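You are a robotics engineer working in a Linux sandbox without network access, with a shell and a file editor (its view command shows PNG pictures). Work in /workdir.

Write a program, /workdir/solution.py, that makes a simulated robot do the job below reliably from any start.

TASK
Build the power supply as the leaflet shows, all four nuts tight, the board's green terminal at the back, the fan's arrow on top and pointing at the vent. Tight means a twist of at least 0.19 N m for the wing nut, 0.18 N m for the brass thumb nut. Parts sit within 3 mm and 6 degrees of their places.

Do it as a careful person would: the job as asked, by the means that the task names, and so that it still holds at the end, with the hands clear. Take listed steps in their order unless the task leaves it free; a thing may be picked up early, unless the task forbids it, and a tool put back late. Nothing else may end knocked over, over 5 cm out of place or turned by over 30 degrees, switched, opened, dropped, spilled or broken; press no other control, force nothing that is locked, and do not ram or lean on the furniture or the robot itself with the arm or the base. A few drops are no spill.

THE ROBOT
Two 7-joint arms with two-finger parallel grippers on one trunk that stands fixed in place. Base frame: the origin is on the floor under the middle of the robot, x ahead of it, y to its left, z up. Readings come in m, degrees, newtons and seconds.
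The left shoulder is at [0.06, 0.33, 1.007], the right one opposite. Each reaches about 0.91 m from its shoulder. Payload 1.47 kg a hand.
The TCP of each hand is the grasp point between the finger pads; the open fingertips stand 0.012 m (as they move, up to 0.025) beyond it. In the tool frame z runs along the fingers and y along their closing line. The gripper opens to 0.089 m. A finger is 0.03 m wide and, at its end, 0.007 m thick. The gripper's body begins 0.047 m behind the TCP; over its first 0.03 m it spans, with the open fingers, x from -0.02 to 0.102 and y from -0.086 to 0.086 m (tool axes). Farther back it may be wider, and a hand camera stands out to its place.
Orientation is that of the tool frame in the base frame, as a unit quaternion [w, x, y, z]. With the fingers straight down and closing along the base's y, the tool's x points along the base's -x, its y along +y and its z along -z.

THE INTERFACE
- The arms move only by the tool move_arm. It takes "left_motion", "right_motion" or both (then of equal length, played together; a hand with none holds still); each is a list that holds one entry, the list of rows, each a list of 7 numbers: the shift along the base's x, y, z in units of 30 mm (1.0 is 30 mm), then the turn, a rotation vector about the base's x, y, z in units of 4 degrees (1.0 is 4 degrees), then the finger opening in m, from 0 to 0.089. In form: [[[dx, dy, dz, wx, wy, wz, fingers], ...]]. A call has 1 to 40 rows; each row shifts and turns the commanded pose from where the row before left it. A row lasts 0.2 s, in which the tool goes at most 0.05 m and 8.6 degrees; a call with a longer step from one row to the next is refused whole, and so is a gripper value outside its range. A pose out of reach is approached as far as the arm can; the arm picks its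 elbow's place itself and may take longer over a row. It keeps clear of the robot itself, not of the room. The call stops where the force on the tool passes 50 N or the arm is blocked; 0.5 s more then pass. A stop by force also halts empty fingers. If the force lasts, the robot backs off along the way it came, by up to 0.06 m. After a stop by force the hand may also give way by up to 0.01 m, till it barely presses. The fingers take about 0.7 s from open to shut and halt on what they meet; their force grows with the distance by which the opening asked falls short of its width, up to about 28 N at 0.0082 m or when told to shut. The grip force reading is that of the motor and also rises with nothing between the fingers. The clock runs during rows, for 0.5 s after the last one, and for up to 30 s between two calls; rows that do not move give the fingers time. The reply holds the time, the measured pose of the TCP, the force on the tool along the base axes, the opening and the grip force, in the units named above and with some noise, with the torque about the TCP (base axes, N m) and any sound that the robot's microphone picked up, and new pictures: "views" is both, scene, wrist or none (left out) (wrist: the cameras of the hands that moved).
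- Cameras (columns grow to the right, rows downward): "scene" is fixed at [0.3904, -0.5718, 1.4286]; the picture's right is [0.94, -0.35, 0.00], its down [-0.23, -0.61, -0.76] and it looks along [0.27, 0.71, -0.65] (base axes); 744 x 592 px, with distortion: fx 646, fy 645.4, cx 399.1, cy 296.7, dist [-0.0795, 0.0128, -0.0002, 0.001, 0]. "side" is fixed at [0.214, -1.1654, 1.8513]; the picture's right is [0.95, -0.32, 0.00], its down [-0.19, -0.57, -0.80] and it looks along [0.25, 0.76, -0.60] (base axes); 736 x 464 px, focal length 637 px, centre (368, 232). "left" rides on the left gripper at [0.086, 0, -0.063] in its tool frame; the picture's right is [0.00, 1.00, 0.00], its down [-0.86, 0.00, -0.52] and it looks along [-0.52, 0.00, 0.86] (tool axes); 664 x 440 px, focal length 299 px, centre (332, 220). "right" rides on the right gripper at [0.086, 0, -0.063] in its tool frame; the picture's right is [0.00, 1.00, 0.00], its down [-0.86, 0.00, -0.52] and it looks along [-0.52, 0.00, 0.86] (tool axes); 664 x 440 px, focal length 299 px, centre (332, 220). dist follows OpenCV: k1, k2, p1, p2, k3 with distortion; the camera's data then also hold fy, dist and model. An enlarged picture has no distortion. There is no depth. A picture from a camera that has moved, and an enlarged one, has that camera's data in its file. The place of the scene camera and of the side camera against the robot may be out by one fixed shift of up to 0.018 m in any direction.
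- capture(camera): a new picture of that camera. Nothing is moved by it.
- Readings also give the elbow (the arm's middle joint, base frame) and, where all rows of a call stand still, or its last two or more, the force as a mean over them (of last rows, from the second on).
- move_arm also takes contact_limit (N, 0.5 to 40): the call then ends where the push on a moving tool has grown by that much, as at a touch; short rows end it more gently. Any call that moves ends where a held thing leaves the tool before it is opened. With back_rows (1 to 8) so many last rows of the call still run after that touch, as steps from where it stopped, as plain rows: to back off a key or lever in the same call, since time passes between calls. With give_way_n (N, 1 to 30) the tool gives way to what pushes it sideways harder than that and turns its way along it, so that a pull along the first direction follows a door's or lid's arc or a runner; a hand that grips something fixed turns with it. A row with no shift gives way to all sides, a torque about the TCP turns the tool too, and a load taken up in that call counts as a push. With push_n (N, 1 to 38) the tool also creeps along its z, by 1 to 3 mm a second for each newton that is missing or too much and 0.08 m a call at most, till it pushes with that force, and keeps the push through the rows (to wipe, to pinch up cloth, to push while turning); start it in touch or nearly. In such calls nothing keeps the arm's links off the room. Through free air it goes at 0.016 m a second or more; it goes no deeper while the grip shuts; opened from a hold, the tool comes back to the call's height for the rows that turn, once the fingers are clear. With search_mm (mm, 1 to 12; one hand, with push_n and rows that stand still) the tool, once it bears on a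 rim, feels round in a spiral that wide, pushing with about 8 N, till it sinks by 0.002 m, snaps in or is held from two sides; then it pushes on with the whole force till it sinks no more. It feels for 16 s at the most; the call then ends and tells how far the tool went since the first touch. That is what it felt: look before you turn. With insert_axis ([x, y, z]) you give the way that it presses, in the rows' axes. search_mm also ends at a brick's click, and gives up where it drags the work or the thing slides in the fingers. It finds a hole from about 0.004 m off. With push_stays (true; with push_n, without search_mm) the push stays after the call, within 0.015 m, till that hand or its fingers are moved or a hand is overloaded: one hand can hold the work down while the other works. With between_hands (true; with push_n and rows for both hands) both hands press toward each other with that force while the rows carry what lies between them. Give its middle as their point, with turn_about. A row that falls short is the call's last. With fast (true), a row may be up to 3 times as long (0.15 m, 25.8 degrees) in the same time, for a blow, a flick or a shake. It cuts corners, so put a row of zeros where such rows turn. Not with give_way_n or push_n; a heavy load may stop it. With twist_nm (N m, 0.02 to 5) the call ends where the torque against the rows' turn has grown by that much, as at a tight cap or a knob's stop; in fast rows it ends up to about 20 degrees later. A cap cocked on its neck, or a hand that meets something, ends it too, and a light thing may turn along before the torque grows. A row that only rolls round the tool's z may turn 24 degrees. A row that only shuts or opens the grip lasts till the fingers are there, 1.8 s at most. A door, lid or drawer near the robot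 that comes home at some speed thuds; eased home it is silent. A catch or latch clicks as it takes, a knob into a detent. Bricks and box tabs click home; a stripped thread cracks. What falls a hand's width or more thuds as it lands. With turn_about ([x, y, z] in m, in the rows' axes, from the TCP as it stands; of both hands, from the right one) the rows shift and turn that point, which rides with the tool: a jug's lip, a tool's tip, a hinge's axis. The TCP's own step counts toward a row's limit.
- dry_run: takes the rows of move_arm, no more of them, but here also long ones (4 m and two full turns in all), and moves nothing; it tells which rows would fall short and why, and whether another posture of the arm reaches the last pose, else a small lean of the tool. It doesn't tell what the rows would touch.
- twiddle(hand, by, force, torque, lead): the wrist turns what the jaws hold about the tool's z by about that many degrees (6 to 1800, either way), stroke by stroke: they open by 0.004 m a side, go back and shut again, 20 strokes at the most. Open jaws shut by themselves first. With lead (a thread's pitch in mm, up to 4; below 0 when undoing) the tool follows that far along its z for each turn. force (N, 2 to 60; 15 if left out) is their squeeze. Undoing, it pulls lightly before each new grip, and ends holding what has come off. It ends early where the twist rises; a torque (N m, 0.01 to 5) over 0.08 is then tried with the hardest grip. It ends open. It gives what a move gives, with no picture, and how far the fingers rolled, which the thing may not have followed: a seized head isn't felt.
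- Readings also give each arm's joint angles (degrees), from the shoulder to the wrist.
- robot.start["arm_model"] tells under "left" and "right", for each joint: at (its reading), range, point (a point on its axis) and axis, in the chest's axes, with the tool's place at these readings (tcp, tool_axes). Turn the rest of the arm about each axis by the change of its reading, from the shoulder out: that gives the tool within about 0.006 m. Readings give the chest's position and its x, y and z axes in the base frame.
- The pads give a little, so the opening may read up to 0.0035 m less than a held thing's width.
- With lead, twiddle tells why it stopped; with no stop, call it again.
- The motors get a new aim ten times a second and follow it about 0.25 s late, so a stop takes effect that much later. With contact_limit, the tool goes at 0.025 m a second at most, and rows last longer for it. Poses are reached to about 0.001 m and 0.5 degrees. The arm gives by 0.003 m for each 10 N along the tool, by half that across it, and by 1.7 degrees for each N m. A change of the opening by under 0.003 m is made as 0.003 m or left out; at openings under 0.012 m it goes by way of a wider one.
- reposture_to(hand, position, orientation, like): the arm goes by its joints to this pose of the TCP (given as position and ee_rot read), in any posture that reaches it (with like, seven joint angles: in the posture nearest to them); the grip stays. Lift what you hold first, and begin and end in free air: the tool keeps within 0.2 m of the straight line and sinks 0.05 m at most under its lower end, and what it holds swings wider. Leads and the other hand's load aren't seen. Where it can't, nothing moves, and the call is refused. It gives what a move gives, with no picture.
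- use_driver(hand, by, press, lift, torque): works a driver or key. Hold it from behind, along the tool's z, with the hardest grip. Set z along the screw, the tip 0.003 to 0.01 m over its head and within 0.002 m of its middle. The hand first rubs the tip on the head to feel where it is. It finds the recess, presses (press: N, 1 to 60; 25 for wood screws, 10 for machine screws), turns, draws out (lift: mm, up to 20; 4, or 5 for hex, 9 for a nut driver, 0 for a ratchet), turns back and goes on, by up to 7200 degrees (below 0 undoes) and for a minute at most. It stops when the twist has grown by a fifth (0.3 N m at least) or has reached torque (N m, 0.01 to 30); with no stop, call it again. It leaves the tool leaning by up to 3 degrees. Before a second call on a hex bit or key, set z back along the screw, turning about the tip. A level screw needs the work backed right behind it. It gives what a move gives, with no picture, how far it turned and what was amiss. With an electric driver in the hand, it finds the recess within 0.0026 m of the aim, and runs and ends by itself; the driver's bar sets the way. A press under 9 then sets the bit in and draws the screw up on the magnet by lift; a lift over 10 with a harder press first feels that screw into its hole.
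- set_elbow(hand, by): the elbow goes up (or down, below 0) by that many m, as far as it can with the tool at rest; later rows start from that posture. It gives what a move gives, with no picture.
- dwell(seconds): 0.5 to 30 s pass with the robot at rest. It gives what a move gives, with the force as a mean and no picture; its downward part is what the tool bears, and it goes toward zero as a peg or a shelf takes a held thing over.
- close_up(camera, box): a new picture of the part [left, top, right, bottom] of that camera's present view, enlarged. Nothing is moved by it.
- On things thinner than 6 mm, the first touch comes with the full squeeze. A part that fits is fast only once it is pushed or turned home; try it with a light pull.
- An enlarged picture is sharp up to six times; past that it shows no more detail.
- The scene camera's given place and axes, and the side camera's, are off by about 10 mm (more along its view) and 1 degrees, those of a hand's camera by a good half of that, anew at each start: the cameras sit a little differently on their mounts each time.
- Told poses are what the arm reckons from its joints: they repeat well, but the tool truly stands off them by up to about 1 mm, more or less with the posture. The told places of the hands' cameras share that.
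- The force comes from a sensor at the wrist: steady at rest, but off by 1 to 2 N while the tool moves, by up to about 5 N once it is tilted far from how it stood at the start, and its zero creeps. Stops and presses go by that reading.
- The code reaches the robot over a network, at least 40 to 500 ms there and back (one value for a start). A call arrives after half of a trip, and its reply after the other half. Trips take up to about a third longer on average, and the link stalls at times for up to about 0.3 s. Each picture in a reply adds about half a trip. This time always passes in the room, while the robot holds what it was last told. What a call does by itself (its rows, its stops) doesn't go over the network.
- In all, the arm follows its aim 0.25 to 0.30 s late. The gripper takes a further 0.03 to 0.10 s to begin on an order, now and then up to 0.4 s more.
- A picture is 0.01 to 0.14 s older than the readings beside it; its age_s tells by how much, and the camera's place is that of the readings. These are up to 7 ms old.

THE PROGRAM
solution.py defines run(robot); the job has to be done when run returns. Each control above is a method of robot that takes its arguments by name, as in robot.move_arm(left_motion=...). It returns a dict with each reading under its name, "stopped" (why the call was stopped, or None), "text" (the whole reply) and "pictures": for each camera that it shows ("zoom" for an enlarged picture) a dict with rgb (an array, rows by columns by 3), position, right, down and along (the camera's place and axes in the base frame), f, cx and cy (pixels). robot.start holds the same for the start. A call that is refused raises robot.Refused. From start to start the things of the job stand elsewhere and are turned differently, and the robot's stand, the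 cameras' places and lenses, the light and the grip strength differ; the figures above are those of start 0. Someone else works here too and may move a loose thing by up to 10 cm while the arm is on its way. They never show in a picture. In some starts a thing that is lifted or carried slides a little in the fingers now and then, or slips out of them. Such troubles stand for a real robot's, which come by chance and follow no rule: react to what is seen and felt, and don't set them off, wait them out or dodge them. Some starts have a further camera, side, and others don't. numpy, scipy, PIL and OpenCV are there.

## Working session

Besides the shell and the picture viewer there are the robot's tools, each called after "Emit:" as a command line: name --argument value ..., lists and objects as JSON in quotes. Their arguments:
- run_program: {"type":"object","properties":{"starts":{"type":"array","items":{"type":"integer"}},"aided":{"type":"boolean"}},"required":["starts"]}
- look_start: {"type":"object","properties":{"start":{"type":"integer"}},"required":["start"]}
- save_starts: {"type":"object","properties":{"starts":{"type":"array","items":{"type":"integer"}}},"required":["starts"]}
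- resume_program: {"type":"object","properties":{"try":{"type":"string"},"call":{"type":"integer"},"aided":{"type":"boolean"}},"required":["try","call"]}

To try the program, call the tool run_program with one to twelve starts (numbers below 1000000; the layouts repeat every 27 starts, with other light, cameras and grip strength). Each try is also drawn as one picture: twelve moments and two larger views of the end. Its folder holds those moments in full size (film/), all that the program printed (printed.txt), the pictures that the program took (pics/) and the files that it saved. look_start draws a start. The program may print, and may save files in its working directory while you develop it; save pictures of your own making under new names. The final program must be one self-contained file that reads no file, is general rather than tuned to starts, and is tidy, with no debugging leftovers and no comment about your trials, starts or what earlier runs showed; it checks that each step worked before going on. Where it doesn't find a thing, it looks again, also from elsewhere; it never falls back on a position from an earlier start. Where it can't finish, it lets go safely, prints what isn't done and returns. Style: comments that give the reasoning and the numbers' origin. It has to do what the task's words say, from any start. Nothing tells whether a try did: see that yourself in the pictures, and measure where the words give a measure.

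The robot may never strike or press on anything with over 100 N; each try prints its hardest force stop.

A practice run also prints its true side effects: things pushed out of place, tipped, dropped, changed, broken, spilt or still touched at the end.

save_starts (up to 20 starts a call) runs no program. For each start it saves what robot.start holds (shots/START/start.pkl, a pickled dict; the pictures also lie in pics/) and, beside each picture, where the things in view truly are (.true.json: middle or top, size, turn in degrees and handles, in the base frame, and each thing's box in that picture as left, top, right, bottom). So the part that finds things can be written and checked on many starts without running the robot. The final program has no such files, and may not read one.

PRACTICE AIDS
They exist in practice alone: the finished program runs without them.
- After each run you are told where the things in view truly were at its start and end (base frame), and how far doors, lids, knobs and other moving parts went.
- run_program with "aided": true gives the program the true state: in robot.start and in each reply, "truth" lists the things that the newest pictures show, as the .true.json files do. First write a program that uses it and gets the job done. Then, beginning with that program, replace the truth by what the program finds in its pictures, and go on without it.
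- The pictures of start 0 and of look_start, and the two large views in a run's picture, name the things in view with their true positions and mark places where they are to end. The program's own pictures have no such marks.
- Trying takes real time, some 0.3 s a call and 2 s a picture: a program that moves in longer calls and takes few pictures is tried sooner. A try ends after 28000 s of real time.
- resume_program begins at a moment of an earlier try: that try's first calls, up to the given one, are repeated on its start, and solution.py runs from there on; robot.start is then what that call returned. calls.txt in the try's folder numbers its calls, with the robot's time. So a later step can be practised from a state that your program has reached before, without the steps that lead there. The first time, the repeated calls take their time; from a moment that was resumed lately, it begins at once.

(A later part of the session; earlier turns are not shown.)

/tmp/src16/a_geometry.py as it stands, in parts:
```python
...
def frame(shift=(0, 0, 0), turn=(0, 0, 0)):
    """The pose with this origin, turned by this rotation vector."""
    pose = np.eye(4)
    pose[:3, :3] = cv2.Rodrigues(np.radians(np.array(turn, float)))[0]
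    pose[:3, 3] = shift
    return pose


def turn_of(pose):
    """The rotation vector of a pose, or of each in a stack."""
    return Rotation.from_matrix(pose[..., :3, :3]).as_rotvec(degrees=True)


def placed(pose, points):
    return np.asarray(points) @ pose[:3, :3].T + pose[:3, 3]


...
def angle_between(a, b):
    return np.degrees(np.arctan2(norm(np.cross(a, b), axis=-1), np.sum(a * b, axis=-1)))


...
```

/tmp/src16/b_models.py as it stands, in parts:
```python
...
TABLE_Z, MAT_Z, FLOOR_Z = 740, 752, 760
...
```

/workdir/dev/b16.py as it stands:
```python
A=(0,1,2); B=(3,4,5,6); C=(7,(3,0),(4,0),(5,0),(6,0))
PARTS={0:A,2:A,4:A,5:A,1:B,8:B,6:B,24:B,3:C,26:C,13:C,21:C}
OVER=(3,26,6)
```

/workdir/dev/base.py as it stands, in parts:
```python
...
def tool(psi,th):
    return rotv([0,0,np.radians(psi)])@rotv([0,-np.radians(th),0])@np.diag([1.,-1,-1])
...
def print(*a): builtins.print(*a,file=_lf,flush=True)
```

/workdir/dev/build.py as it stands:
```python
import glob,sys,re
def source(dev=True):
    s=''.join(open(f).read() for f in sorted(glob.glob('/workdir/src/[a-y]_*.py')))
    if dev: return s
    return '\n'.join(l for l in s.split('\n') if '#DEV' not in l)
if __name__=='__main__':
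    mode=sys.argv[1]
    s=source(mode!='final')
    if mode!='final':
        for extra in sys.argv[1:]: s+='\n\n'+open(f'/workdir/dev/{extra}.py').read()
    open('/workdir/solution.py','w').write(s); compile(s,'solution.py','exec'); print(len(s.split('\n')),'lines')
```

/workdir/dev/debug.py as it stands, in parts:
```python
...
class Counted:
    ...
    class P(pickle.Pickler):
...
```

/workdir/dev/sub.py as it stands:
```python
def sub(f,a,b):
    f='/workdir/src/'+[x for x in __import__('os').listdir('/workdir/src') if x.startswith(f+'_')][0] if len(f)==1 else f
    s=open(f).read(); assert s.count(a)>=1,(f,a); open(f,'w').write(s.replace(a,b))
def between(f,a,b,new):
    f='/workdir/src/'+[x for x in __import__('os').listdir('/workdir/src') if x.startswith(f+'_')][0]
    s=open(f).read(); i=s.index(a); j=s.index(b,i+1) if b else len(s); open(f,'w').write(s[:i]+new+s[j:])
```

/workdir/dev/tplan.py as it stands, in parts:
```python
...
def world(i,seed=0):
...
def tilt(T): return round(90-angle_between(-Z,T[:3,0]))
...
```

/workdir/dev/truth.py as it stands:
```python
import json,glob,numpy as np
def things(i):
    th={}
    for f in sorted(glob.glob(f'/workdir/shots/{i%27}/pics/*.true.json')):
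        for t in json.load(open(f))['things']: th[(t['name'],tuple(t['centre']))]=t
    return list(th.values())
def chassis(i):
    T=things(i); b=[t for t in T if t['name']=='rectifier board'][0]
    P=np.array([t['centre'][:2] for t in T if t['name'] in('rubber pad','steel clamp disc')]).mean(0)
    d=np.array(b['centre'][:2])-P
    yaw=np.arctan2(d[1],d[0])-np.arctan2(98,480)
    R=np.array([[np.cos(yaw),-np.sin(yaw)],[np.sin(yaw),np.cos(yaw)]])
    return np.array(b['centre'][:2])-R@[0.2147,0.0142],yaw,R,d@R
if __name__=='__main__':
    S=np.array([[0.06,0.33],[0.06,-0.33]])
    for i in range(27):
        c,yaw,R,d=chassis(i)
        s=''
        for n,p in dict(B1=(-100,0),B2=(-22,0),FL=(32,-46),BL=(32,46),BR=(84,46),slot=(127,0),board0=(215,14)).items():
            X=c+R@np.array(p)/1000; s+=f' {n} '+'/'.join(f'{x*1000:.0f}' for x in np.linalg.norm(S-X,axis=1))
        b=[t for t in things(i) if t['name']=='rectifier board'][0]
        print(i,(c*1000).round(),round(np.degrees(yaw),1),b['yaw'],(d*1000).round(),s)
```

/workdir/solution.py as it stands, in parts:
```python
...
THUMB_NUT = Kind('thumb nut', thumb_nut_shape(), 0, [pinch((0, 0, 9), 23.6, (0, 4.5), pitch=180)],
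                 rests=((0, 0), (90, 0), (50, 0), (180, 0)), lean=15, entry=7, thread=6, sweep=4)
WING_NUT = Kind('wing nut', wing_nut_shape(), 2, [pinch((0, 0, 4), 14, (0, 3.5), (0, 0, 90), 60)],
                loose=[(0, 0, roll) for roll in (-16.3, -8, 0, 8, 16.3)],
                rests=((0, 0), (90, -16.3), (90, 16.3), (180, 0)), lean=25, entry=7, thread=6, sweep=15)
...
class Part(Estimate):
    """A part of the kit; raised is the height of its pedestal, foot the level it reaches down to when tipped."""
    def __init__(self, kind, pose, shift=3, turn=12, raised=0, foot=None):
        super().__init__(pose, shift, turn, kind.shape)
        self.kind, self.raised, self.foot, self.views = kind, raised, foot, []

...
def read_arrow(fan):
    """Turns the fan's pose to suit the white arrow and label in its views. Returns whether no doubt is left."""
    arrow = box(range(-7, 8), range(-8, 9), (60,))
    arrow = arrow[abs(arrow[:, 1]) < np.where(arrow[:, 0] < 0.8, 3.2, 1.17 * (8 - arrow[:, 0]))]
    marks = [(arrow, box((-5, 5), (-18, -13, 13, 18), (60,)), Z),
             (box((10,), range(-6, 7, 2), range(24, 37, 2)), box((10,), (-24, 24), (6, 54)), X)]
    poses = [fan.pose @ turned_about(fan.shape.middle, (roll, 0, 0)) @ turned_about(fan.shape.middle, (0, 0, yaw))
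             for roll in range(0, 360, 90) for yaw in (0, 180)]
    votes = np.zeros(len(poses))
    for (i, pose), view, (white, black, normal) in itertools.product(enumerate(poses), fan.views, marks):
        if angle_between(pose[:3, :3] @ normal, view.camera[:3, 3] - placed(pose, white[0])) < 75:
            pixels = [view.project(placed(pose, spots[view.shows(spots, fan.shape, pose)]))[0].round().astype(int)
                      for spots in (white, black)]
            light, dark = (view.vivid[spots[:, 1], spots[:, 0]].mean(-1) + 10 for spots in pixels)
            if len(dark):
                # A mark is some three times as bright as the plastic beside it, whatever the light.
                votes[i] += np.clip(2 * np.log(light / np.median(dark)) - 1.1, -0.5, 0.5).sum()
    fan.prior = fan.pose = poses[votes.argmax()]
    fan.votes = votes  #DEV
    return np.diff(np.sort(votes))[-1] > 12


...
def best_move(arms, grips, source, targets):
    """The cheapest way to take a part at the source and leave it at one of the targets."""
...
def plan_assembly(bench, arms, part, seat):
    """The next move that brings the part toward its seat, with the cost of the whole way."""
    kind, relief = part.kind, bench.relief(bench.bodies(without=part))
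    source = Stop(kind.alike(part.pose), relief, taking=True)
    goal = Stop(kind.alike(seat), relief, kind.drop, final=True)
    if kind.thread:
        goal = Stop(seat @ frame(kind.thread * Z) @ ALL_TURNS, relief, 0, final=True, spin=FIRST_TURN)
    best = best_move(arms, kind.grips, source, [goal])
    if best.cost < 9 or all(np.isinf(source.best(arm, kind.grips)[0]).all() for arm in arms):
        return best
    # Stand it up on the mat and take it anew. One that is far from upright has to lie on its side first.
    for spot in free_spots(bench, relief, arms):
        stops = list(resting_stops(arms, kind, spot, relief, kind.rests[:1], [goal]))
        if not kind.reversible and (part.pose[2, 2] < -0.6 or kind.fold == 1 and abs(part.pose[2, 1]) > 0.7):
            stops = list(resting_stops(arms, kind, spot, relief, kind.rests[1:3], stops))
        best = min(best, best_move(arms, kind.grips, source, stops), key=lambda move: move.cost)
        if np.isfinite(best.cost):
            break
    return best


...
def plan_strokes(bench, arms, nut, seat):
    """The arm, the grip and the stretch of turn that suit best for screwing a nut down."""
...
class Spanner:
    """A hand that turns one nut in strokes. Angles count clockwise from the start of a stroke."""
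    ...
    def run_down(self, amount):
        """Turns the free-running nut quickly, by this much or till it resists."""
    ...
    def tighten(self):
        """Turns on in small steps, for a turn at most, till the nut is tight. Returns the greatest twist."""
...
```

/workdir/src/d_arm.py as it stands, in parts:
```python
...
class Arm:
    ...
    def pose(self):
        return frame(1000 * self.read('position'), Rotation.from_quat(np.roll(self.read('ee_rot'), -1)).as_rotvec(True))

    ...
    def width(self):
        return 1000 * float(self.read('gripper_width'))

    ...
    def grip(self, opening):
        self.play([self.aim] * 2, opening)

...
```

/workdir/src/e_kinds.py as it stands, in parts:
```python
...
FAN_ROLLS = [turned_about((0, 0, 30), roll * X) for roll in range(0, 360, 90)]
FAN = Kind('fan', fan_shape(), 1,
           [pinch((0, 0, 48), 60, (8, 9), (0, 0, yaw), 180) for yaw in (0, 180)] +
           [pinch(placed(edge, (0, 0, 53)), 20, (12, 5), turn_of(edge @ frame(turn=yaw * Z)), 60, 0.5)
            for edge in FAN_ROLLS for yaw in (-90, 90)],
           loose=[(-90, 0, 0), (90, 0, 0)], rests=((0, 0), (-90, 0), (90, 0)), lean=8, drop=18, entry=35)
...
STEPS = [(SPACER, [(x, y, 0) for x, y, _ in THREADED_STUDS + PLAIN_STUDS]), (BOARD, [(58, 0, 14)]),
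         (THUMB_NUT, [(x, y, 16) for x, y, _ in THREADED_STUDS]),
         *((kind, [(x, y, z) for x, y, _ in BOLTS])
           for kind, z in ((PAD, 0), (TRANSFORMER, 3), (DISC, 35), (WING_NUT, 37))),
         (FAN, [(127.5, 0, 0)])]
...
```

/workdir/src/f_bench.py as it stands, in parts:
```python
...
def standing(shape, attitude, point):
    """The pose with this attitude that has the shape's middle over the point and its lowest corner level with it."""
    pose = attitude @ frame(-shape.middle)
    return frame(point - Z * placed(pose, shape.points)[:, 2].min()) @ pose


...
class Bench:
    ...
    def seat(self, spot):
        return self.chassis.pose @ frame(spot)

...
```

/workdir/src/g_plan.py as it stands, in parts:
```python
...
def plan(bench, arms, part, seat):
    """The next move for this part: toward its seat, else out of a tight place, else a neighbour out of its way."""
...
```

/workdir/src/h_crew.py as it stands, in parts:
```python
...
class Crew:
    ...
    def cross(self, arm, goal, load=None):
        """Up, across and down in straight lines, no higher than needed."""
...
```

View /tmp/m.png

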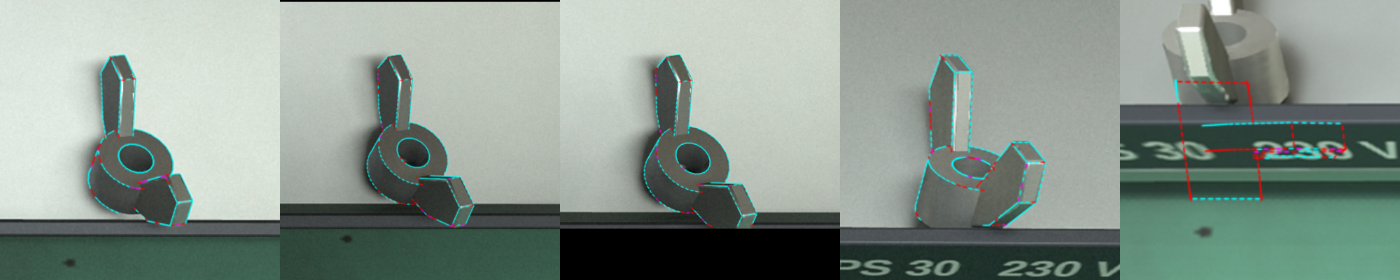

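```bash
cd /workdir; cat > dev/tfan.py <<'EOF'
import sys; sys.path.insert(0,'/workdir/dev')
from tplan import *
def settle_box(P):
    R=P[:3,:3]; i=abs(R[2]).argmax(); u=R[:,i]*np.sign(R[2,i]); c=np.cross(u,Z)
    return standing(FAN.shape,frame(turn=c/(norm(c)+1e-9)*angle_between(u,Z))@frame(turn=turn_of(P)),np.r_[placed(P,FAN.shape.middle)[:2],MAT_Z])
def state(P): R=P[2,:3]; i=abs(R).argmax(); return ('-' if R[i]<0 else '+')+'xyz'[i]
for i in map(int,sys.argv[1:]):
  for roll in range(4):
    arms,B=world(i); t0=time.process_time()
    for k,seats in STEPS[:-1]:
        for s in seats:
            part=[p for p in B.loose if p.kind is k][0]; B.loose.remove(part); part.pose=B.seat(s); B.fitted.append(part)
    part,=B.loose; part.pose=part.pose@FAN_ROLLS[roll]; o=''
    for n in range(6):
        m=plan(B,arms,part,B.seat(STEPS[-1][1][0])); o+=' '+state(part.pose)
        if m is None: o+='FAIL'; break
        o+=('*' if m.target.give==5 else ' ')+f"{m.arm.side[0]}{m.cost:.0f}w{m.grip.width[0]:.0f}({-tilt(m.tool)},{-tilt(m.end@m.grip.tool[0])})"
        if m.target.final: break
        part.pose=settle_box(m.end)
    print(i,o,f'[{time.process_time()-t0:.0f}s]',flush=True)
EOF
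python dev/tfan.py 3 10 9 > /tmp/p1 & python dev/tfan.py 23 0 22 > /tmp/p2; wait; cat /tmp/p1 /tmp/p2
```

```text
3  +x*r26w60(55,55) +x l9w60(45,-37) +z r4w60(15,15) [2s]
3  +x*r26w60(55,55) +x l9w60(45,-37) +z r4w60(15,15) [2s]
3  +x*r26w60(55,55) +x r10w60(60,-22) +z r4w60(15,15) [2s]
3  +x r20w60(60,60) +x l9w60(45,-37) +z r4w60(15,15) [11s]
10  +x r9w60(45,-37) +z l3w60(15,15) [1s]
10  +x r13w60(15,15) +x l8w60(45,-37) +z l3w60(15,15) [13s]
10  +x r9w60(45,-37) +z l3w60(15,15) [2s]
10  +x r13w60(-15,67) +z l3w60(15,15) [1s]
9  +z r3w60(15,15) [0s]
9  +y r8w20(45,-45) +z l3w60(15,15) [1s]
9  -z*r13w60(10,10) -z l17w60(60,-30) -x l8w60(45,-37) +z r3w60(0,0) [48s]
9  -y r9w20(45,-45) +z r3w60(0,0) [1s]
23  -x r12w60(0,0) -x l9w60(60,-30) +z r3w60(0,0) [14s]
23  -x*r25w60(50,50) -x r8w60(60,-30) +z r3w60(0,0) [2s]
23  -x r10w60(30,-52) +z r3w60(0,0) [1s]
23  -x r13w60(15,15) -x l9w60(60,-30) +z r3w60(0,0) [14s]
0  +z r8w20(31,45) +z r3w60(15,15) [1s]
0  +y*r14w20(26,26) +y l9w20(45,-45) +z r3w60(15,15) [28s]
0  -z*r14w20(26,26) -z r18w60(60,-30) +x r10w60(45,-37) +z r4w60(15,15) [36s]
0  -y r8w20(31,-45) +z r3w60(15,15) [1s]
22  +z r6w60(30,30) +z l3w60(15,15) [1s]
22  +y*r18w63(20,20) +y r8w20(45,-45) +z l3w60(15,15) [24s]
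22  -z*r14w60(25,25) -z r17w60(60,-30) -x r9w60(45,-37) +z l3w60(15,15) [33s]
22  -y*r18w63(20,20) -y l8w20(45,-45) +z l3w60(15,15) [24s]
```

```bash
cd /workdir; python - <<'EOF'
import sys; sys.path.insert(0,'/workdir/dev')
from sub import *
sub('f',"    return np.diff(np.sort(votes))[-1] > 12\n","    fan.certain = np.diff(np.sort(votes))[-1] > 12\n    return fan.certain\n")
sub('e',"self.kind, self.raised, self.foot, self.views = kind, raised, foot, []","self.kind, self.raised, self.foot = kind, raised, foot\n        # Only the fan needs several views to tell which way round it is.\n        self.views, self.certain = [], True")
sub('g',"best = best_move(arms, kind.grips, source, [goal])\n","best = best_move(arms, kind.grips, source, [goal] if part.certain else [])\n")
open('dev/b16.py','w').write('PARTS={}\nOVER=(24,153)\n')
EOF
python dev/build.py debug stage1 b16; python -m pyflakes solution.py 2>/dev/null | head; cat > /tmp/sp.py <<'EOF'
import sys; sys.path.insert(0,'/workdir/dev')
from tplan import *
import lib
# dry test of the spanner with a stand-in arm
for i,k,s in ((24,WING_NUT,(-22,0,37)),(2,WING_NUT,(-22,0,37)),(24,THUMB_NUT,(84,46,16))):
    arms,B=world(i); B.loose=[]; nut=Part(k,B.seat(s)); nut.height=6-30/360
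    st=plan_strokes(B,arms,nut,B.seat(s)); sp=Spanner(st,nut,B.seat(s)[:3,3]); 
    class A:
        aim=sp.pose(sp.angle); width=3; turned=30; n=0; opening=0
        pose=property(lambda s:s.aim); twist=property(lambda s:max(0,s.turned-2160)*.013*(s.opening==0))
        def read(s,n): return 0
        def call(s,*a,**k): s.n+=1
        def grip(s,o): s.opening=o
        def play(s,P,o=None,**l):
            s.n+=1
            for j,p in enumerate(P):
                if o is not None: s.opening=o[j]
                t=turn_of(p@inv(s.aim)); assert norm(t)<24
                if not s.opening: s.turned-=t[2]
                s.aim=p
    sp.arm=A(); sp.run_down(.1); a=sp.arm.turned; print(st.length,a,sp.tighten(),sp.arm.turned,sp.arm.n)
EOF
python /tmp/sp.py
```

```text
1938 lines
90 2124.00000000001 0.32500000000010637 2185.000000000008 64
180 2123.9999999999995 0.32499999999999407 2184.9999999999995 43
75 2123.9999999999914 0.32499999999988766 2184.9999999999914 74
```

Emit:
run_program --starts '[136,138,142,145,148,151,152,153,156,158,24,160]' --aided true

```text
start 136: the program ran to its end; ended at 707 s after 450 calls; force stops 0; side effects: none; picture: runs/017_start136/film.png
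truly, at the start (base frame, m): rubber pad middle [0.581, 0.143, 0.764], turned -94.0 degrees; ring transformer middle [0.635, 0.343, 0.763], turned -39.0 degrees; steel clamp disc middle [0.671, 0.137, 0.764], turned -94.0 degrees; rubber pad middle [0.587, 0.242, 0.764], turned -94.0 degrees; ring transformer middle [0.797, 0.331, 0.764], turned -86.0 degrees; steel clamp disc middle [0.677, 0.237, 0.764], turned -94.0 degrees; nylon spacer middle [0.523, 0.024, 0.759], turned 167.0 degrees; nylon spacer middle [0.593, -0.305, 0.759], turned -81.0 degrees; nylon spacer middle [0.558, -0.215, 0.759], turned -14.0 degrees; nylon spacer middle [0.505, -0.299, 0.759], turned -27.0 degrees; rectifier board middle [0.699, -0.295, 0.78], turned -94.0 degrees; cooling fan middle [0.697, -0.371, 0.782], turned 108.0 degrees; wing nut middle [0.559, -0.009, 0.759], turned -112.0 degrees; wing nut middle [0.511, -0.035, 0.759], turned -10.0 degrees; brass thumb nut middle [0.48, -0.181, 0.752], turned 88.0 degrees; brass thumb nut middle [0.472, -0.254, 0.752], turned -96.0 degrees
truly, at the end (base frame, m): rubber pad middle [0.581, 0.143, 0.764], turned -94.0 degrees; ring transformer middle [0.635, 0.344, 0.763], turned -39.0 degrees; steel clamp disc middle [0.671, 0.137, 0.764], turned -94.0 degrees; rubber pad middle [0.587, 0.242, 0.764], turned -94.0 degrees; ring transformer middle [0.797, 0.332, 0.764], turned -86.0 degrees; steel clamp disc middle [0.677, 0.237, 0.764], turned -94.0 degrees; nylon spacer middle [0.647, -0.161, 0.767], turned 171.0 degrees; nylon spacer middle [0.649, -0.109, 0.767], turned -57.0 degrees; nylon spacer middle [0.738, -0.167, 0.767], turned 76.0 degrees; nylon spacer middle [0.742, -0.115, 0.767], turned -62.0 degrees; rectifier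 board middle [0.699, -0.295, 0.78], turned -94.0 degrees; cooling fan middle [0.56, -0.282, 0.782], turned -162.0 degrees; wing nut middle [0.559, -0.009, 0.759], turned -112.0 degrees; wing nut middle [0.511, -0.035, 0.759], turned -10.0 degrees; brass thumb nut middle [0.539, -0.115, 0.764], turned 120.0 degrees; brass thumb nut middle [0.472, -0.254, 0.752], turned -96.0 degrees
Trying again: the spacer is not where it was.
Giving up: no board could be brought to its place. Not done: board, thumb nut, thumb nut, rubber pad, rubber pad, transformer, transformer, steel disc, steel disc, wing nut, wing nut, fan.

start 138: the program ran to its end; ended at 2134 s after 1200 calls; force stops 0; side effects: none; picture: runs/017_start138/film.png
truly, at the start (base frame, m): rubber pad middle [0.586, 0.326, 0.764], turned -90.0 degrees; ring transformer middle [0.806, 0.313, 0.768], turned -46.0 degrees; steel clamp disc middle [0.676, 0.325, 0.764], turned -90.0 degrees; rubber pad middle [0.586, 0.426, 0.764], turned -90.0 degrees; ring transformer middle [0.795, 0.52, 0.765], turned -93.0 degrees; steel clamp disc middle [0.676, 0.425, 0.764], turned -90.0 degrees; nylon spacer middle [0.567, 0.212, 0.759], turned 127.0 degrees; nylon spacer middle [0.554, -0.062, 0.759], turned 48.0 degrees; nylon spacer middle [0.519, -0.069, 0.759], turned 9.0 degrees; nylon spacer middle [0.502, -0.134, 0.747], turned -177.0 degrees; rectifier board middle [0.729, -0.105, 0.78], turned -90.0 degrees; cooling fan middle [0.867, -0.195, 0.75], turned -101.0 degrees; wing nut middle [0.503, 0.193, 0.749], turned -176.0 degrees; wing nut middle [0.602, 0.168, 0.759], turned 83.0 degrees; brass thumb nut middle [0.539, 0.087, 0.759], turned 126.0 degrees; brass thumb nut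 middle [0.601, 0.067, 0.759], turned 8.0 degrees
truly, at the end (base frame, m): rubber pad middle [0.717, 0.212, 0.761], turned -134.0 degrees; ring transformer middle [0.717, 0.212, 0.779], turned -99.0 degrees; steel clamp disc middle [0.718, 0.212, 0.796], turned -100.0 degrees; rubber pad middle [0.717, 0.134, 0.761], turned -166.0 degrees; ring transformer middle [0.718, 0.135, 0.779], turned 178.0 degrees; steel clamp disc middle [0.718, 0.135, 0.796], turned -104.0 degrees; nylon spacer middle [0.671, 0.081, 0.767], turned 53.0 degrees; nylon spacer middle [0.763, 0.029, 0.767], turned 40.0 degrees; nylon spacer middle [0.671, 0.029, 0.767], turned -10.0 degrees; nylon spacer middle [0.763, 0.08, 0.767], turned -146.0 degrees; rectifier board middle [0.717, 0.055, 0.79], turned -91.0 degrees; cooling fan middle [0.717, -0.016, 0.79], turned -90.0 degrees; wing nut middle [0.717, 0.134, 0.806], turned 172.0 degrees; wing nut middle [0.717, 0.212, 0.806], turned 165.0 degrees; brass thumb nut middle [0.671, 0.08, 0.783], turned 138.0 degrees; brass thumb nut middle [0.763, 0.028, 0.783], turned 10.0 degrees
Trying again: the thumb nut is not where it was.
Trying again: the spacer is not where it was.
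Trying again: the transformer slipped out of the fingers.
Trying again: the wing nut is not where it was.
Trying again: there is no way to take the fan.
Trying again: there is no way to take the fan.
The power supply is built.

start 142: the program ran to its end; ended at 1914 s after 978 calls; force stops 0; side effects: none; picture: runs/017_start142/film.png
truly, at the start (base frame, m): rubber pad middle [0.447, 0.467, 0.764], turned -75.0 degrees; ring transformer middle [0.626, 0.514, 0.768], turned -75.0 degrees; steel clamp disc middle [0.534, 0.49, 0.764], turned -75.0 degrees; rubber pad middle [0.422, 0.564, 0.764], turned -75.0 degrees; ring transformer middle [0.501, 0.67, 0.768], turned 75.0 degrees; steel clamp disc middle [0.509, 0.587, 0.764], turned -75.0 degrees; nylon spacer middle [0.796, 0.126, 0.746], turned 113.0 degrees; nylon spacer middle [0.723, -0.104, 0.747], turned 0.0 degrees; nylon spacer middle [0.548, -0.04, 0.759], turned 169.0 degrees; nylon spacer middle [0.621, 0.06, 0.759], turned -155.0 degrees; rectifier board middle [0.695, 0.087, 0.78], turned -75.0 degrees; cooling fan middle [0.754, 0.022, 0.782], turned 162.0 degrees; wing nut middle [0.431, 0.379, 0.759], turned -71.0 degrees; wing nut middle [0.487, 0.293, 0.759], turned 3.0 degrees; brass thumb nut middle [0.431, 0.198, 0.752], turned -75.0 degrees; brass thumb nut middle [0.512, 0.121, 0.759], turned 108.0 degrees
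truly, at the end (base frame, m): rubber pad middle [0.602, 0.388, 0.761], turned -92.0 degrees; ring transformer middle [0.602, 0.389, 0.779], turned -166.0 degrees; steel clamp disc middle [0.602, 0.387, 0.796], turned -117.0 degrees; rubber pad middle [0.621, 0.312, 0.761], turned 166.0 degrees; ring transformer middle [0.622, 0.312, 0.779], turned -17.0 degrees; steel clamp disc middle [0.622, 0.313, 0.796], turned -98.0 degrees; nylon spacer middle [0.692, 0.222, 0.767], turned 167.0 degrees; nylon spacer middle [0.603, 0.199, 0.767], turned -71.0 degrees; nylon spacer middle [0.59, 0.249, 0.767], turned 118.0 degrees; rectifier board middle [0.641, 0.236, 0.79], turned -76.0 degrees; cooling fan middle [0.528, 0.002, 0.782], turned 132.0 degrees; wing nut middle [0.43, 0.381, 0.759], turned -71.0 degrees; wing nut middle [0.503, 0.103, 0.758], turned -126.0 degrees; brass thumb nut middle [0.59, 0.249, 0.783], turned -147.0 degrees; brass thumb nut middle [0.692, 0.222, 0.783], turned 94.0 degrees; green job board middle [0.583, 0.28, 0.752], turned -75.0 degrees
Trying again: there is no way to take the spacer.
Trying again: there is no way to take the board.
Trying again: the transformer is not where it was.
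Trying again: the wing nut is not where it was.
Giving up: no wing nut could be brought to its place. Not done: wing nut, wing nut, fan.

start 145: the program ran to its end; ended at 1741 s after 969 calls; force stops 0; side effects: none; picture: runs/017_start145/film.png
truly, at the start (base frame, m): rubber pad middle [0.496, 0.296, 0.764], turned -87.0 degrees; ring transformer middle [0.58, 0.498, 0.765], turned -97.0 degrees; steel clamp disc middle [0.586, 0.301, 0.764], turned -87.0 degrees; rubber pad middle [0.49, 0.395, 0.764], turned -87.0 degrees; ring transformer middle [0.495, 0.498, 0.764], turned 104.0 degrees; steel clamp disc middle [0.58, 0.401, 0.764], turned -87.0 degrees; nylon spacer middle [0.691, -0.224, 0.759], turned 1.0 degrees; nylon spacer middle [0.563, -0.103, 0.759], turned -65.0 degrees; nylon spacer middle [0.507, -0.085, 0.759], turned -49.0 degrees; nylon spacer middle [0.502, -0.24, 0.759], turned -114.0 degrees; rectifier board middle [0.667, -0.125, 0.78], turned -87.0 degrees; cooling fan middle [0.652, -0.358, 0.75], turned 104.0 degrees; wing nut middle [0.432, 0.223, 0.759], turned 39.0 degrees; wing nut middle [0.425, 0.12, 0.747], turned 96.0 degrees; brass thumb nut middle [0.434, 0.012, 0.751], turned -66.0 degrees; brass thumb nut middle [0.493, -0.007, 0.759], turned -46.0 degrees
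truly, at the end (base frame, m): rubber pad middle [0.632, 0.188, 0.761], turned -153.0 degrees; ring transformer middle [0.633, 0.189, 0.779], turned 96.0 degrees; steel clamp disc middle [0.633, 0.19, 0.796], turned -157.0 degrees; rubber pad middle [0.637, 0.111, 0.761], turned 165.0 degrees; ring transformer middle [0.637, 0.112, 0.779], turned -49.0 degrees; steel clamp disc middle [0.638, 0.111, 0.796], turned -104.0 degrees; nylon spacer middle [0.686, 0.06, 0.767], turned 6.0 degrees; nylon spacer middle [0.689, 0.008, 0.767], turned 14.0 degrees; nylon spacer middle [0.595, 0.055, 0.767], turned -92.0 degrees; nylon spacer middle [0.598, 0.003, 0.767], turned -128.0 degrees; rectifier board middle [0.642, 0.032, 0.79], turned -87.0 degrees; cooling fan middle [0.647, -0.038, 0.79], turned -86.0 degrees; wing nut middle [0.632, 0.189, 0.806], turned -51.0 degrees; wing nut middle [0.637, 0.111, 0.806], turned -28.0 degrees; brass thumb nut middle [0.594, 0.054, 0.783], turned -77.0 degrees; brass thumb nut middle [0.689, 0.008, 0.783], turned -38.0 degrees
Trying again: the wing nut is not where it was.
The power supply is built.

start 148: the program ran to its end; ended at 2014 s after 1028 calls; force stops 0; side effects: none; picture: runs/017_start148/film.png
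truly, at the start (base frame, m): rubber pad middle [0.529, 0.444, 0.764], turned -75.0 degrees; ring transformer middle [0.708, 0.491, 0.768], turned -75.0 degrees; steel clamp disc middle [0.616, 0.467, 0.764], turned -75.0 degrees; rubber pad middle [0.503, 0.541, 0.764], turned -75.0 degrees; ring transformer middle [0.672, 0.612, 0.768], turned 67.0 degrees; steel clamp disc middle [0.591, 0.563, 0.764], turned -75.0 degrees; nylon spacer middle [0.702, -0.177, 0.746], turned 7.0 degrees; nylon spacer middle [0.543, 0.148, 0.759], turned -173.0 degrees; nylon spacer middle [0.82, -0.124, 0.747], turned -133.0 degrees; nylon spacer middle [0.504, 0.208, 0.747], turned -71.0 degrees; rectifier board middle [0.778, 0.065, 0.78], turned -75.0 degrees; cooling fan middle [0.872, -0.027, 0.782], turned -162.0 degrees; wing nut middle [0.493, 0.344, 0.759], turned -161.0 degrees; wing nut middle [0.559, 0.287, 0.761], turned 15.0 degrees; brass thumb nut middle [0.603, 0.132, 0.759], turned 154.0 degrees; brass thumb nut middle [0.654, 0.071, 0.759], turned -167.0 degrees
truly, at the end (base frame, m): rubber pad middle [0.687, 0.366, 0.761], turned -153.0 degrees; ring transformer middle [0.686, 0.365, 0.779], turned -145.0 degrees; steel clamp disc middle [0.686, 0.365, 0.796], turned -77.0 degrees; rubber pad middle [0.705, 0.29, 0.761], turned -179.0 degrees; ring transformer middle [0.705, 0.29, 0.779], turned -34.0 degrees; steel clamp disc middle [0.706, 0.29, 0.796], turned -114.0 degrees; nylon spacer middle [0.686, 0.176, 0.767], turned 128.0 degrees; nylon spacer middle [0.674, 0.227, 0.767], turned 174.0 degrees; nylon spacer middle [0.775, 0.198, 0.767], turned -52.0 degrees; nylon spacer middle [0.762, 0.249, 0.767], turned -99.0 degrees; rectifier board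 middle [0.725, 0.213, 0.79], turned -76.0 degrees; cooling fan middle [0.742, 0.145, 0.79], turned -76.0 degrees; wing nut middle [0.705, 0.29, 0.806], turned -172.0 degrees; wing nut middle [0.686, 0.365, 0.806], turned -8.0 degrees; brass thumb nut middle [0.673, 0.226, 0.783], turned 134.0 degrees; brass thumb nut middle [0.775, 0.198, 0.783], turned 166.0 degrees
Trying again: the spacer is not where it was.
Trying again: the spacer is not where it was.
The power supply is built.

start 151: the program ran to its end; ended at 1996 s after 1034 calls; force stops 1, the hardest at 59 N; side effects: none; picture: runs/017_start151/film.png
truly, at the start (base frame, m): rubber pad middle [0.476, 0.367, 0.764], turned -83.0 degrees; ring transformer middle [0.696, 0.411, 0.768], turned -23.0 degrees; steel clamp disc middle [0.565, 0.379, 0.764], turned -83.0 degrees; rubber pad middle [0.463, 0.466, 0.764], turned -83.0 degrees; ring transformer middle [0.668, 0.568, 0.768], turned -106.0 degrees; steel clamp disc middle [0.552, 0.478, 0.764], turned -83.0 degrees; nylon spacer middle [0.674, -0.144, 0.759], turned -66.0 degrees; nylon spacer middle [0.589, -0.187, 0.759], turned 155.0 degrees; nylon spacer middle [0.789, -0.082, 0.746], turned -72.0 degrees; nylon spacer middle [0.645, -0.16, 0.759], turned -22.0 degrees; rectifier board middle [0.676, -0.041, 0.78], turned -83.0 degrees; cooling fan middle [0.735, -0.16, 0.782], turned 74.0 degrees; wing nut middle [0.412, 0.251, 0.75], turned -158.0 degrees; wing nut middle [0.445, 0.218, 0.759], turned -178.0 degrees; brass thumb nut middle [0.442, 0.106, 0.759], turned -89.0 degrees; brass thumb nut middle [0.486, 0.026, 0.759], turned -7.0 degrees
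truly, at the end (base frame, m): rubber pad middle [0.557, 0.206, 0.761], turned -89.0 degrees; ring transformer middle [0.556, 0.206, 0.778], turned -63.0 degrees; steel clamp disc middle [0.556, 0.206, 0.795], turned -119.0 degrees; rubber pad middle [0.575, 0.13, 0.761], turned -108.0 degrees; ring transformer middle [0.575, 0.129, 0.778], turned -177.0 degrees; steel clamp disc middle [0.575, 0.13, 0.795], turned -111.0 degrees; nylon spacer middle [0.542, 0.067, 0.766], turned -5.0 degrees; nylon spacer middle [0.554, 0.017, 0.766], turned -136.0 degrees; nylon spacer middle [0.645, 0.038, 0.766], turned -66.0 degrees; nylon spacer middle [0.632, 0.088, 0.766], turned -17.0 degrees; rectifier board middle [0.593, 0.052, 0.789], turned -77.0 degrees; cooling fan middle [0.735, -0.16, 0.781], turned 74.0 degrees; wing nut middle [0.574, 0.13, 0.811], turned -88.0 degrees; wing nut middle [0.556, 0.206, 0.805], turned -7.0 degrees; brass thumb nut middle [0.542, 0.067, 0.782], turned -110.0 degrees; brass thumb nut middle [0.644, 0.037, 0.782], turned 32.0 degrees
Trying again: the fingers missed the wing nut.
Trying again: the wing nut slipped out of the fingers.
Trying again: the left arm fell short.
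Giving up: no wing nut could be brought to its place. Not done: wing nut, fan.

start 152: the program ran to its end; ended at 1141 s after 516 calls; force stops 1, the hardest at 50 N; side effects: none; picture: runs/017_start152/film.png
truly, at the start (base frame, m): rubber pad middle [0.531, 0.319, 0.764], turned -82.0 degrees; ring transformer middle [0.608, 0.505, 0.768], turned 96.0 degrees; steel clamp disc middle [0.62, 0.333, 0.764], turned -82.0 degrees; rubber pad middle [0.517, 0.418, 0.764], turned -82.0 degrees; ring transformer middle [0.709, 0.352, 0.768], turned -31.0 degrees; steel clamp disc middle [0.606, 0.432, 0.764], turned -82.0 degrees; nylon spacer middle [0.498, 0.017, 0.747], turned -91.0 degrees; nylon spacer middle [0.513, -0.122, 0.747], turned -75.0 degrees; nylon spacer middle [0.645, -0.201, 0.759], turned 52.0 degrees; nylon spacer middle [0.65, -0.105, 0.759], turned 124.0 degrees; rectifier board middle [0.737, -0.085, 0.78], turned -82.0 degrees; cooling fan middle [0.804, -0.226, 0.782], turned 93.0 degrees; wing nut middle [0.494, 0.262, 0.759], turned -19.0 degrees; wing nut middle [0.546, 0.173, 0.759], turned 105.0 degrees; brass thumb nut middle [0.531, 0.063, 0.759], turned 8.0 degrees; brass thumb nut middle [0.5, -0.037, 0.752], turned -80.0 degrees
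truly, at the end (base frame, m): rubber pad middle [0.531, 0.319, 0.764], turned -82.0 degrees; ring transformer middle [0.608, 0.505, 0.768], turned 96.0 degrees; steel clamp disc middle [0.62, 0.333, 0.764], turned -82.0 degrees; rubber pad middle [0.517, 0.418, 0.764], turned -82.0 degrees; ring transformer middle [0.709, 0.352, 0.768], turned -31.0 degrees; steel clamp disc middle [0.606, 0.431, 0.764], turned -82.0 degrees; nylon spacer middle [0.686, 0.056, 0.767], turned -114.0 degrees; nylon spacer middle [0.596, 0.074, 0.767], turned -26.0 degrees; nylon spacer middle [0.585, 0.022, 0.767], turned -21.0 degrees; nylon spacer middle [0.677, 0.005, 0.767], turned 140.0 degrees; rectifier board middle [0.636, 0.04, 0.79], turned -101.0 degrees; cooling fan middle [0.805, -0.226, 0.782], turned 93.0 degrees; wing nut middle [0.492, 0.262, 0.759], turned -19.0 degrees; wing nut middle [0.546, 0.175, 0.759], turned 105.0 degrees; brass thumb nut middle [0.53, 0.062, 0.759], turned -6.0 degrees; brass thumb nut middle [0.529, 0.062, 0.773], turned -160.0 degrees
Trying again: the spacer is not where it was.
Trying again: the spacer is not where it was.
Trying again: the thumb nut slipped out of the fingers.
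Trying again: the left arm was stopped: stopped in row 17 (left hand): the force on the tool passed its limit at 50 N (the readings are from after the stop); the commanded pose is now the measured one.
Trying again: the thumb nut is not where it was.
Trying again: the thumb nut is not where it was.
Trying again: the thumb nut is not where it was.
Trying again: the thumb nut is not where it was.
Trying again: the fingers missed the thumb nut.
Trying again: the thumb nut is not where it was.
Trying again: there is no way to take the thumb nut.
Trying again: the thumb nut is not where it was.
Trying again: the thumb nut is not where it was.
Giving up: no thumb nut could be brought to its place. Not done: thumb nut, thumb nut, rubber pad, rubber pad, transformer, transformer, steel disc, steel disc, wing nut, wing nut, fan.

start 153: the program ran to its end; ended at 1200 s after 603 calls; force stops 0; side effects: none; picture: runs/017_start153/film.png
truly, at the start (base frame, m): rubber pad middle [0.61, 0.152, 0.764], turned -92.0 degrees; ring transformer middle [0.706, 0.35, 0.764], turned 130.0 degrees; steel clamp disc middle [0.7, 0.148, 0.764], turned -92.0 degrees; rubber pad middle [0.615, 0.252, 0.764], turned -92.0 degrees; ring transformer middle [0.85, 0.224, 0.768], turned -148.0 degrees; steel clamp disc middle [0.705, 0.248, 0.764], turned -92.0 degrees; nylon spacer middle [0.539, 0.004, 0.759], turned 129.0 degrees; nylon spacer middle [0.6, -0.395, 0.759], turned -45.0 degrees; nylon spacer middle [0.615, -0.324, 0.759], turned -39.0 degrees; nylon spacer middle [0.544, -0.139, 0.759], turned 135.0 degrees; rectifier board middle [0.737, -0.284, 0.78], turned -92.0 degrees; cooling fan middle [0.711, -0.455, 0.782], turned -171.0 degrees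; wing nut middle [0.595, 0.092, 0.759], turned 141.0 degrees; wing nut middle [0.594, -0.008, 0.761], turned -2.0 degrees; brass thumb nut middle [0.55, -0.087, 0.759], turned 50.0 degrees; brass thumb nut middle [0.538, -0.21, 0.759], turned -108.0 degrees
truly, at the end (base frame, m): rubber pad middle [0.61, 0.152, 0.764], turned -92.0 degrees; ring transformer middle [0.706, 0.351, 0.763], turned 131.0 degrees; steel clamp disc middle [0.7, 0.148, 0.764], turned -92.0 degrees; rubber pad middle [0.615, 0.252, 0.764], turned -92.0 degrees; ring transformer middle [0.85, 0.224, 0.768], turned -148.0 degrees; steel clamp disc middle [0.705, 0.248, 0.764], turned -92.0 degrees; nylon spacer middle [0.739, -0.091, 0.767], turned -173.0 degrees; nylon spacer middle [0.64, -0.127, 0.767], turned 28.0 degrees; nylon spacer middle [0.649, -0.075, 0.767], turned 39.0 degrees; nylon spacer middle [0.73, -0.142, 0.767], turned 162.0 degrees; rectifier board middle [0.689, -0.108, 0.79], turned -100.0 degrees; cooling fan middle [0.711, -0.455, 0.782], turned -171.0 degrees; wing nut middle [0.596, 0.091, 0.758], turned 141.0 degrees; wing nut middle [0.594, -0.008, 0.761], turned -2.0 degrees; brass thumb nut middle [0.73, -0.142, 0.789], turned 56.0 degrees; brass thumb nut middle [0.537, -0.211, 0.759], turned -113.0 degrees
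Trying again: the thumb nut slipped out of the fingers.
Giving up: no thumb nut could be brought to its place. Not done: thumb nut, thumb nut, rubber pad, rubber pad, transformer, transformer, steel disc, steel disc, wing nut, wing nut, fan.

start 156: the program ran to its end; ended at 441 s after 173 calls; force stops 0; side effects: none; picture: runs/017_start156/film.png
truly, at the start (base frame, m): rubber pad middle [0.483, 0.338, 0.764], turned -76.0 degrees; ring transformer middle [0.626, 0.581, 0.764], turned -60.0 degrees; steel clamp disc middle [0.57, 0.359, 0.764], turned -76.0 degrees; rubber pad middle [0.459, 0.435, 0.764], turned -76.0 degrees; ring transformer middle [0.661, 0.416, 0.768], turned 103.0 degrees; steel clamp disc middle [0.546, 0.456, 0.764], turned -76.0 degrees; nylon spacer middle [0.52, -0.244, 0.747], turned 98.0 degrees; nylon spacer middle [0.554, -0.113, 0.759], turned 159.0 degrees; nylon spacer middle [0.829, -0.034, 0.747], turned -6.0 degrees; nylon spacer middle [0.632, -0.039, 0.759], turned -41.0 degrees; rectifier board middle [0.726, -0.045, 0.78], turned -76.0 degrees; cooling fan middle [0.83, -0.086, 0.782], turned 105.0 degrees; wing nut middle [0.47, 0.265, 0.759], turned 13.0 degrees; wing nut middle [0.45, 0.208, 0.759], turned -82.0 degrees; brass thumb nut middle [0.535, 0.083, 0.759], turned -76.0 degrees; brass thumb nut middle [0.591, -0.027, 0.759], turned -79.0 degrees
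truly, at the end (base frame, m): rubber pad middle [0.483, 0.338, 0.764], turned -76.0 degrees; ring transformer middle [0.626, 0.582, 0.764], turned -60.0 degrees; steel clamp disc middle [0.57, 0.359, 0.764], turned -76.0 degrees; rubber pad middle [0.459, 0.435, 0.764], turned -76.0 degrees; ring transformer middle [0.661, 0.416, 0.768], turned 103.0 degrees; steel clamp disc middle [0.546, 0.456, 0.764], turned -76.0 degrees; nylon spacer middle [0.52, -0.244, 0.747], turned 98.0 degrees; nylon spacer middle [0.554, -0.113, 0.759], turned 159.0 degrees; nylon spacer middle [0.725, 0.09, 0.767], turned -165.0 degrees; rectifier board middle [0.726, -0.045, 0.78], turned -76.0 degrees; cooling fan middle [0.818, -0.044, 0.764], turned 16.0 degrees; wing nut middle [0.472, 0.265, 0.759], turned 14.0 degrees; wing nut middle [0.45, 0.21, 0.759], turned -82.0 degrees; brass thumb nut middle [0.535, 0.083, 0.759], turned -76.0 degrees; brass thumb nut middle [0.591, -0.027, 0.759], turned -79.0 degrees
Trying again: the spacer is not where it was.
Trying again: the fan is not where it was.
Trying again: the spacer is not where it was.
Trying again: there is no way to take the spacer.
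Trying again: there is no way to take the spacer.
Trying again: there is no way to take the spacer.
Trying again: there is no way to take the spacer.
Trying again: there is no way to take the spacer.
Trying again: there is no way to take the spacer.
Trying again: there is no way to take the spacer.
Trying again: there is no way to take the spacer.
Trying again: there is no way to take the spacer.
Trying again: there is no way to take the spacer.
Giving up: no spacer could be brought to its place. Not done: spacer, spacer, spacer, board, thumb nut, thumb nut, rubber pad, rubber pad, transformer, transformer, steel disc, steel disc, wing nut, wing nut, fan.

start 158: the program ran to its end; ended at 1642 s after 894 calls; force stops 0; side effects: none; picture: runs/017_start158/film.png
truly, at the start (base frame, m): rubber pad middle [0.548, 0.156, 0.764], turned -102.0 degrees; ring transformer middle [0.688, 0.327, 0.765], turned -10.0 degrees; steel clamp disc middle [0.636, 0.138, 0.764], turned -102.0 degrees; rubber pad middle [0.568, 0.254, 0.764], turned -102.0 degrees; ring transformer middle [0.821, 0.231, 0.765], turned -61.0 degrees; steel clamp disc middle [0.656, 0.236, 0.764], turned -102.0 degrees; nylon spacer middle [0.638, -0.475, 0.759], turned -92.0 degrees; nylon spacer middle [0.549, -0.397, 0.759], turned -87.0 degrees; nylon spacer middle [0.408, -0.317, 0.759], turned 148.0 degrees; nylon spacer middle [0.65, -0.384, 0.759], turned -115.0 degrees; rectifier board middle [0.603, -0.294, 0.78], turned -102.0 degrees; cooling fan middle [0.729, -0.366, 0.75], turned 145.0 degrees; wing nut middle [0.489, 0.071, 0.759], turned -1.0 degrees; wing nut middle [0.484, 0.01, 0.759], turned 170.0 degrees; brass thumb nut middle [0.506, -0.141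, 0.759], turned 25.0 degrees; brass thumb nut middle [0.439, -0.144, 0.759], turned -175.0 degrees
truly, at the end (base frame, m): rubber pad middle [0.652, 0.015, 0.761], turned -143.0 degrees; ring transformer middle [0.635, -0.061, 0.779], turned -138.0 degrees; steel clamp disc middle [0.653, 0.015, 0.796], turned -128.0 degrees; rubber pad middle [0.635, -0.061, 0.761], turned 178.0 degrees; ring transformer middle [0.652, 0.015, 0.779], turned -139.0 degrees; steel clamp disc middle [0.636, -0.06, 0.796], turned -110.0 degrees; nylon spacer middle [0.569, -0.154, 0.767], turned -41.0 degrees; nylon spacer middle [0.579, -0.103, 0.767], turned 9.0 degrees; nylon spacer middle [0.67, -0.123, 0.767], turned 100.0 degrees; nylon spacer middle [0.658, -0.174, 0.767], turned -55.0 degrees; rectifier board middle [0.619, -0.138, 0.79], turned -102.0 degrees; cooling fan middle [0.605, -0.207, 0.79], turned -102.0 degrees; wing nut middle [0.636, -0.06, 0.806], turned 1.0 degrees; wing nut middle [0.652, 0.016, 0.806], turned 133.0 degrees; brass thumb nut middle [0.659, -0.174, 0.783], turned -13.0 degrees; brass thumb nut middle [0.579, -0.104, 0.783], turned -155.0 degrees
Trying again: there is no way to take the fan.
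The power supply is built.

start 24: the program ran to its end; ended at 2153 s after 1217 calls; force stops 0; side effects: none; picture: runs/017_start24/film.png
truly, at the start (base frame, m): rubber pad middle [0.632, 0.224, 0.764], turned -96.0 degrees; ring transformer middle [0.621, 0.409, 0.768], turned 139.0 degrees; steel clamp disc middle [0.722, 0.214, 0.764], turned -96.0 degrees; rubber pad middle [0.643, 0.323, 0.764], turned -96.0 degrees; ring transformer middle [0.875, 0.328, 0.768], turned -127.0 degrees; steel clamp disc middle [0.733, 0.314, 0.764], turned -96.0 degrees; nylon spacer middle [0.752, -0.417, 0.747], turned -132.0 degrees; nylon spacer middle [0.588, -0.069, 0.759], turned 142.0 degrees; nylon spacer middle [0.529, 0.006, 0.747], turned 9.0 degrees; nylon spacer middle [0.549, -0.363, 0.759], turned 89.0 degrees; rectifier board middle [0.73, -0.219, 0.78], turned -96.0 degrees; cooling fan middle [0.712, -0.345, 0.782], turned 98.0 degrees; wing nut middle [0.611, 0.121, 0.761], turned -6.0 degrees; wing nut middle [0.548, 0.069, 0.759], turned -76.0 degrees; brass thumb nut middle [0.614, -0.126, 0.759], turned 150.0 degrees; brass thumb nut middle [0.521, -0.174, 0.759], turned -82.0 degrees
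truly, at the end (base frame, m): rubber pad middle [0.747, 0.098, 0.761], turned -141.0 degrees; ring transformer middle [0.739, 0.02, 0.779], turned 105.0 degrees; steel clamp disc middle [0.747, 0.099, 0.796], turned -118.0 degrees; rubber pad middle [0.738, 0.02, 0.761], turned -145.0 degrees; ring transformer middle [0.747, 0.098, 0.779], turned 156.0 degrees; steel clamp disc middle [0.739, 0.021, 0.796], turned -117.0 degrees; nylon spacer middle [0.682, -0.08, 0.767], turned 50.0 degrees; nylon spacer middle [0.773, -0.089, 0.767], turned 122.0 degrees; nylon spacer middle [0.687, -0.028, 0.767], turned 15.0 degrees; nylon spacer middle [0.778, -0.037, 0.767], turned 77.0 degrees; rectifier board middle [0.73, -0.059, 0.79], turned -96.0 degrees; cooling fan middle [0.723, -0.128, 0.79], turned -96.0 degrees; wing nut middle [0.746, 0.098, 0.806], turned 4.0 degrees; wing nut middle [0.739, 0.021, 0.806], turned -44.0 degrees; brass thumb nut middle [0.774, -0.089, 0.783], turned 180.0 degrees; brass thumb nut middle [0.687, -0.028, 0.783], turned -103.0 degrees
Trying again: the wing nut slipped out of the fingers.
Trying again: the fingers lost the wing nut.
The power supply is built.

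start 160: the program ran to its end; ended at 1687 s after 955 calls; force stops 0; side effects: none; picture: runs/017_start160/film.png
truly, at the start (base frame, m): rubber pad middle [0.584, 0.153, 0.764], turned -98.0 degrees; ring transformer middle [0.775, 0.112, 0.768], turned 117.0 degrees; steel clamp disc middle [0.674, 0.14, 0.764], turned -98.0 degrees; rubber pad middle [0.598, 0.252, 0.764], turned -98.0 degrees; ring transformer middle [0.824, 0.207, 0.768], turned 105.0 degrees; steel clamp disc middle [0.688, 0.239, 0.764], turned -98.0 degrees; nylon spacer middle [0.501, -0.089, 0.759], turned 175.0 degrees; nylon spacer middle [0.554, -0.145, 0.759], turned 29.0 degrees; nylon spacer middle [0.595, -0.483, 0.747], turned 37.0 degrees; nylon spacer middle [0.471, -0.361, 0.759], turned 16.0 degrees; rectifier board middle [0.668, -0.293, 0.78], turned -98.0 degrees; cooling fan middle [0.688, -0.377, 0.782], turned 44.0 degrees; wing nut middle [0.516, 0.051, 0.759], turned 84.0 degrees; wing nut middle [0.5, -0.009, 0.758], turned 55.0 degrees; brass thumb nut middle [0.507, -0.133, 0.759], turned -146.0 degrees; brass thumb nut middle [0.493, -0.185, 0.759], turned -112.0 degrees
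truly, at the end (base frame, m): rubber pad middle [0.69, 0.02, 0.761], turned -141.0 degrees; ring transformer middle [0.69, 0.019, 0.779], turned 31.0 degrees; steel clamp disc middle [0.69, 0.019, 0.796], turned -118.0 degrees; rubber pad middle [0.672, -0.057, 0.761], turned -171.0 degrees; ring transformer middle [0.673, -0.056, 0.779], turned 42.0 degrees; steel clamp disc middle [0.673, -0.056, 0.796], turned -119.0 degrees; nylon spacer middle [0.616, -0.099, 0.767], turned -171.0 degrees; nylon spacer middle [0.694, -0.17, 0.767], turned 26.0 degrees; nylon spacer middle [0.605, -0.149, 0.767], turned -142.0 degrees; nylon spacer middle [0.706, -0.119, 0.767], turned 90.0 degrees; rectifier board middle [0.655, -0.134, 0.79], turned -103.0 degrees; cooling fan middle [0.639, -0.202, 0.79], turned -102.0 degrees; wing nut middle [0.689, 0.02, 0.806], turned -51.0 degrees; wing nut middle [0.672, -0.056, 0.806], turned -167.0 degrees; brass thumb nut middle [0.694, -0.17, 0.783], turned 160.0 degrees; brass thumb nut middle [0.616, -0.099, 0.783], turned -76.0 degrees
Trying again: the fingers missed the wing nut.
The power supply is built.
```

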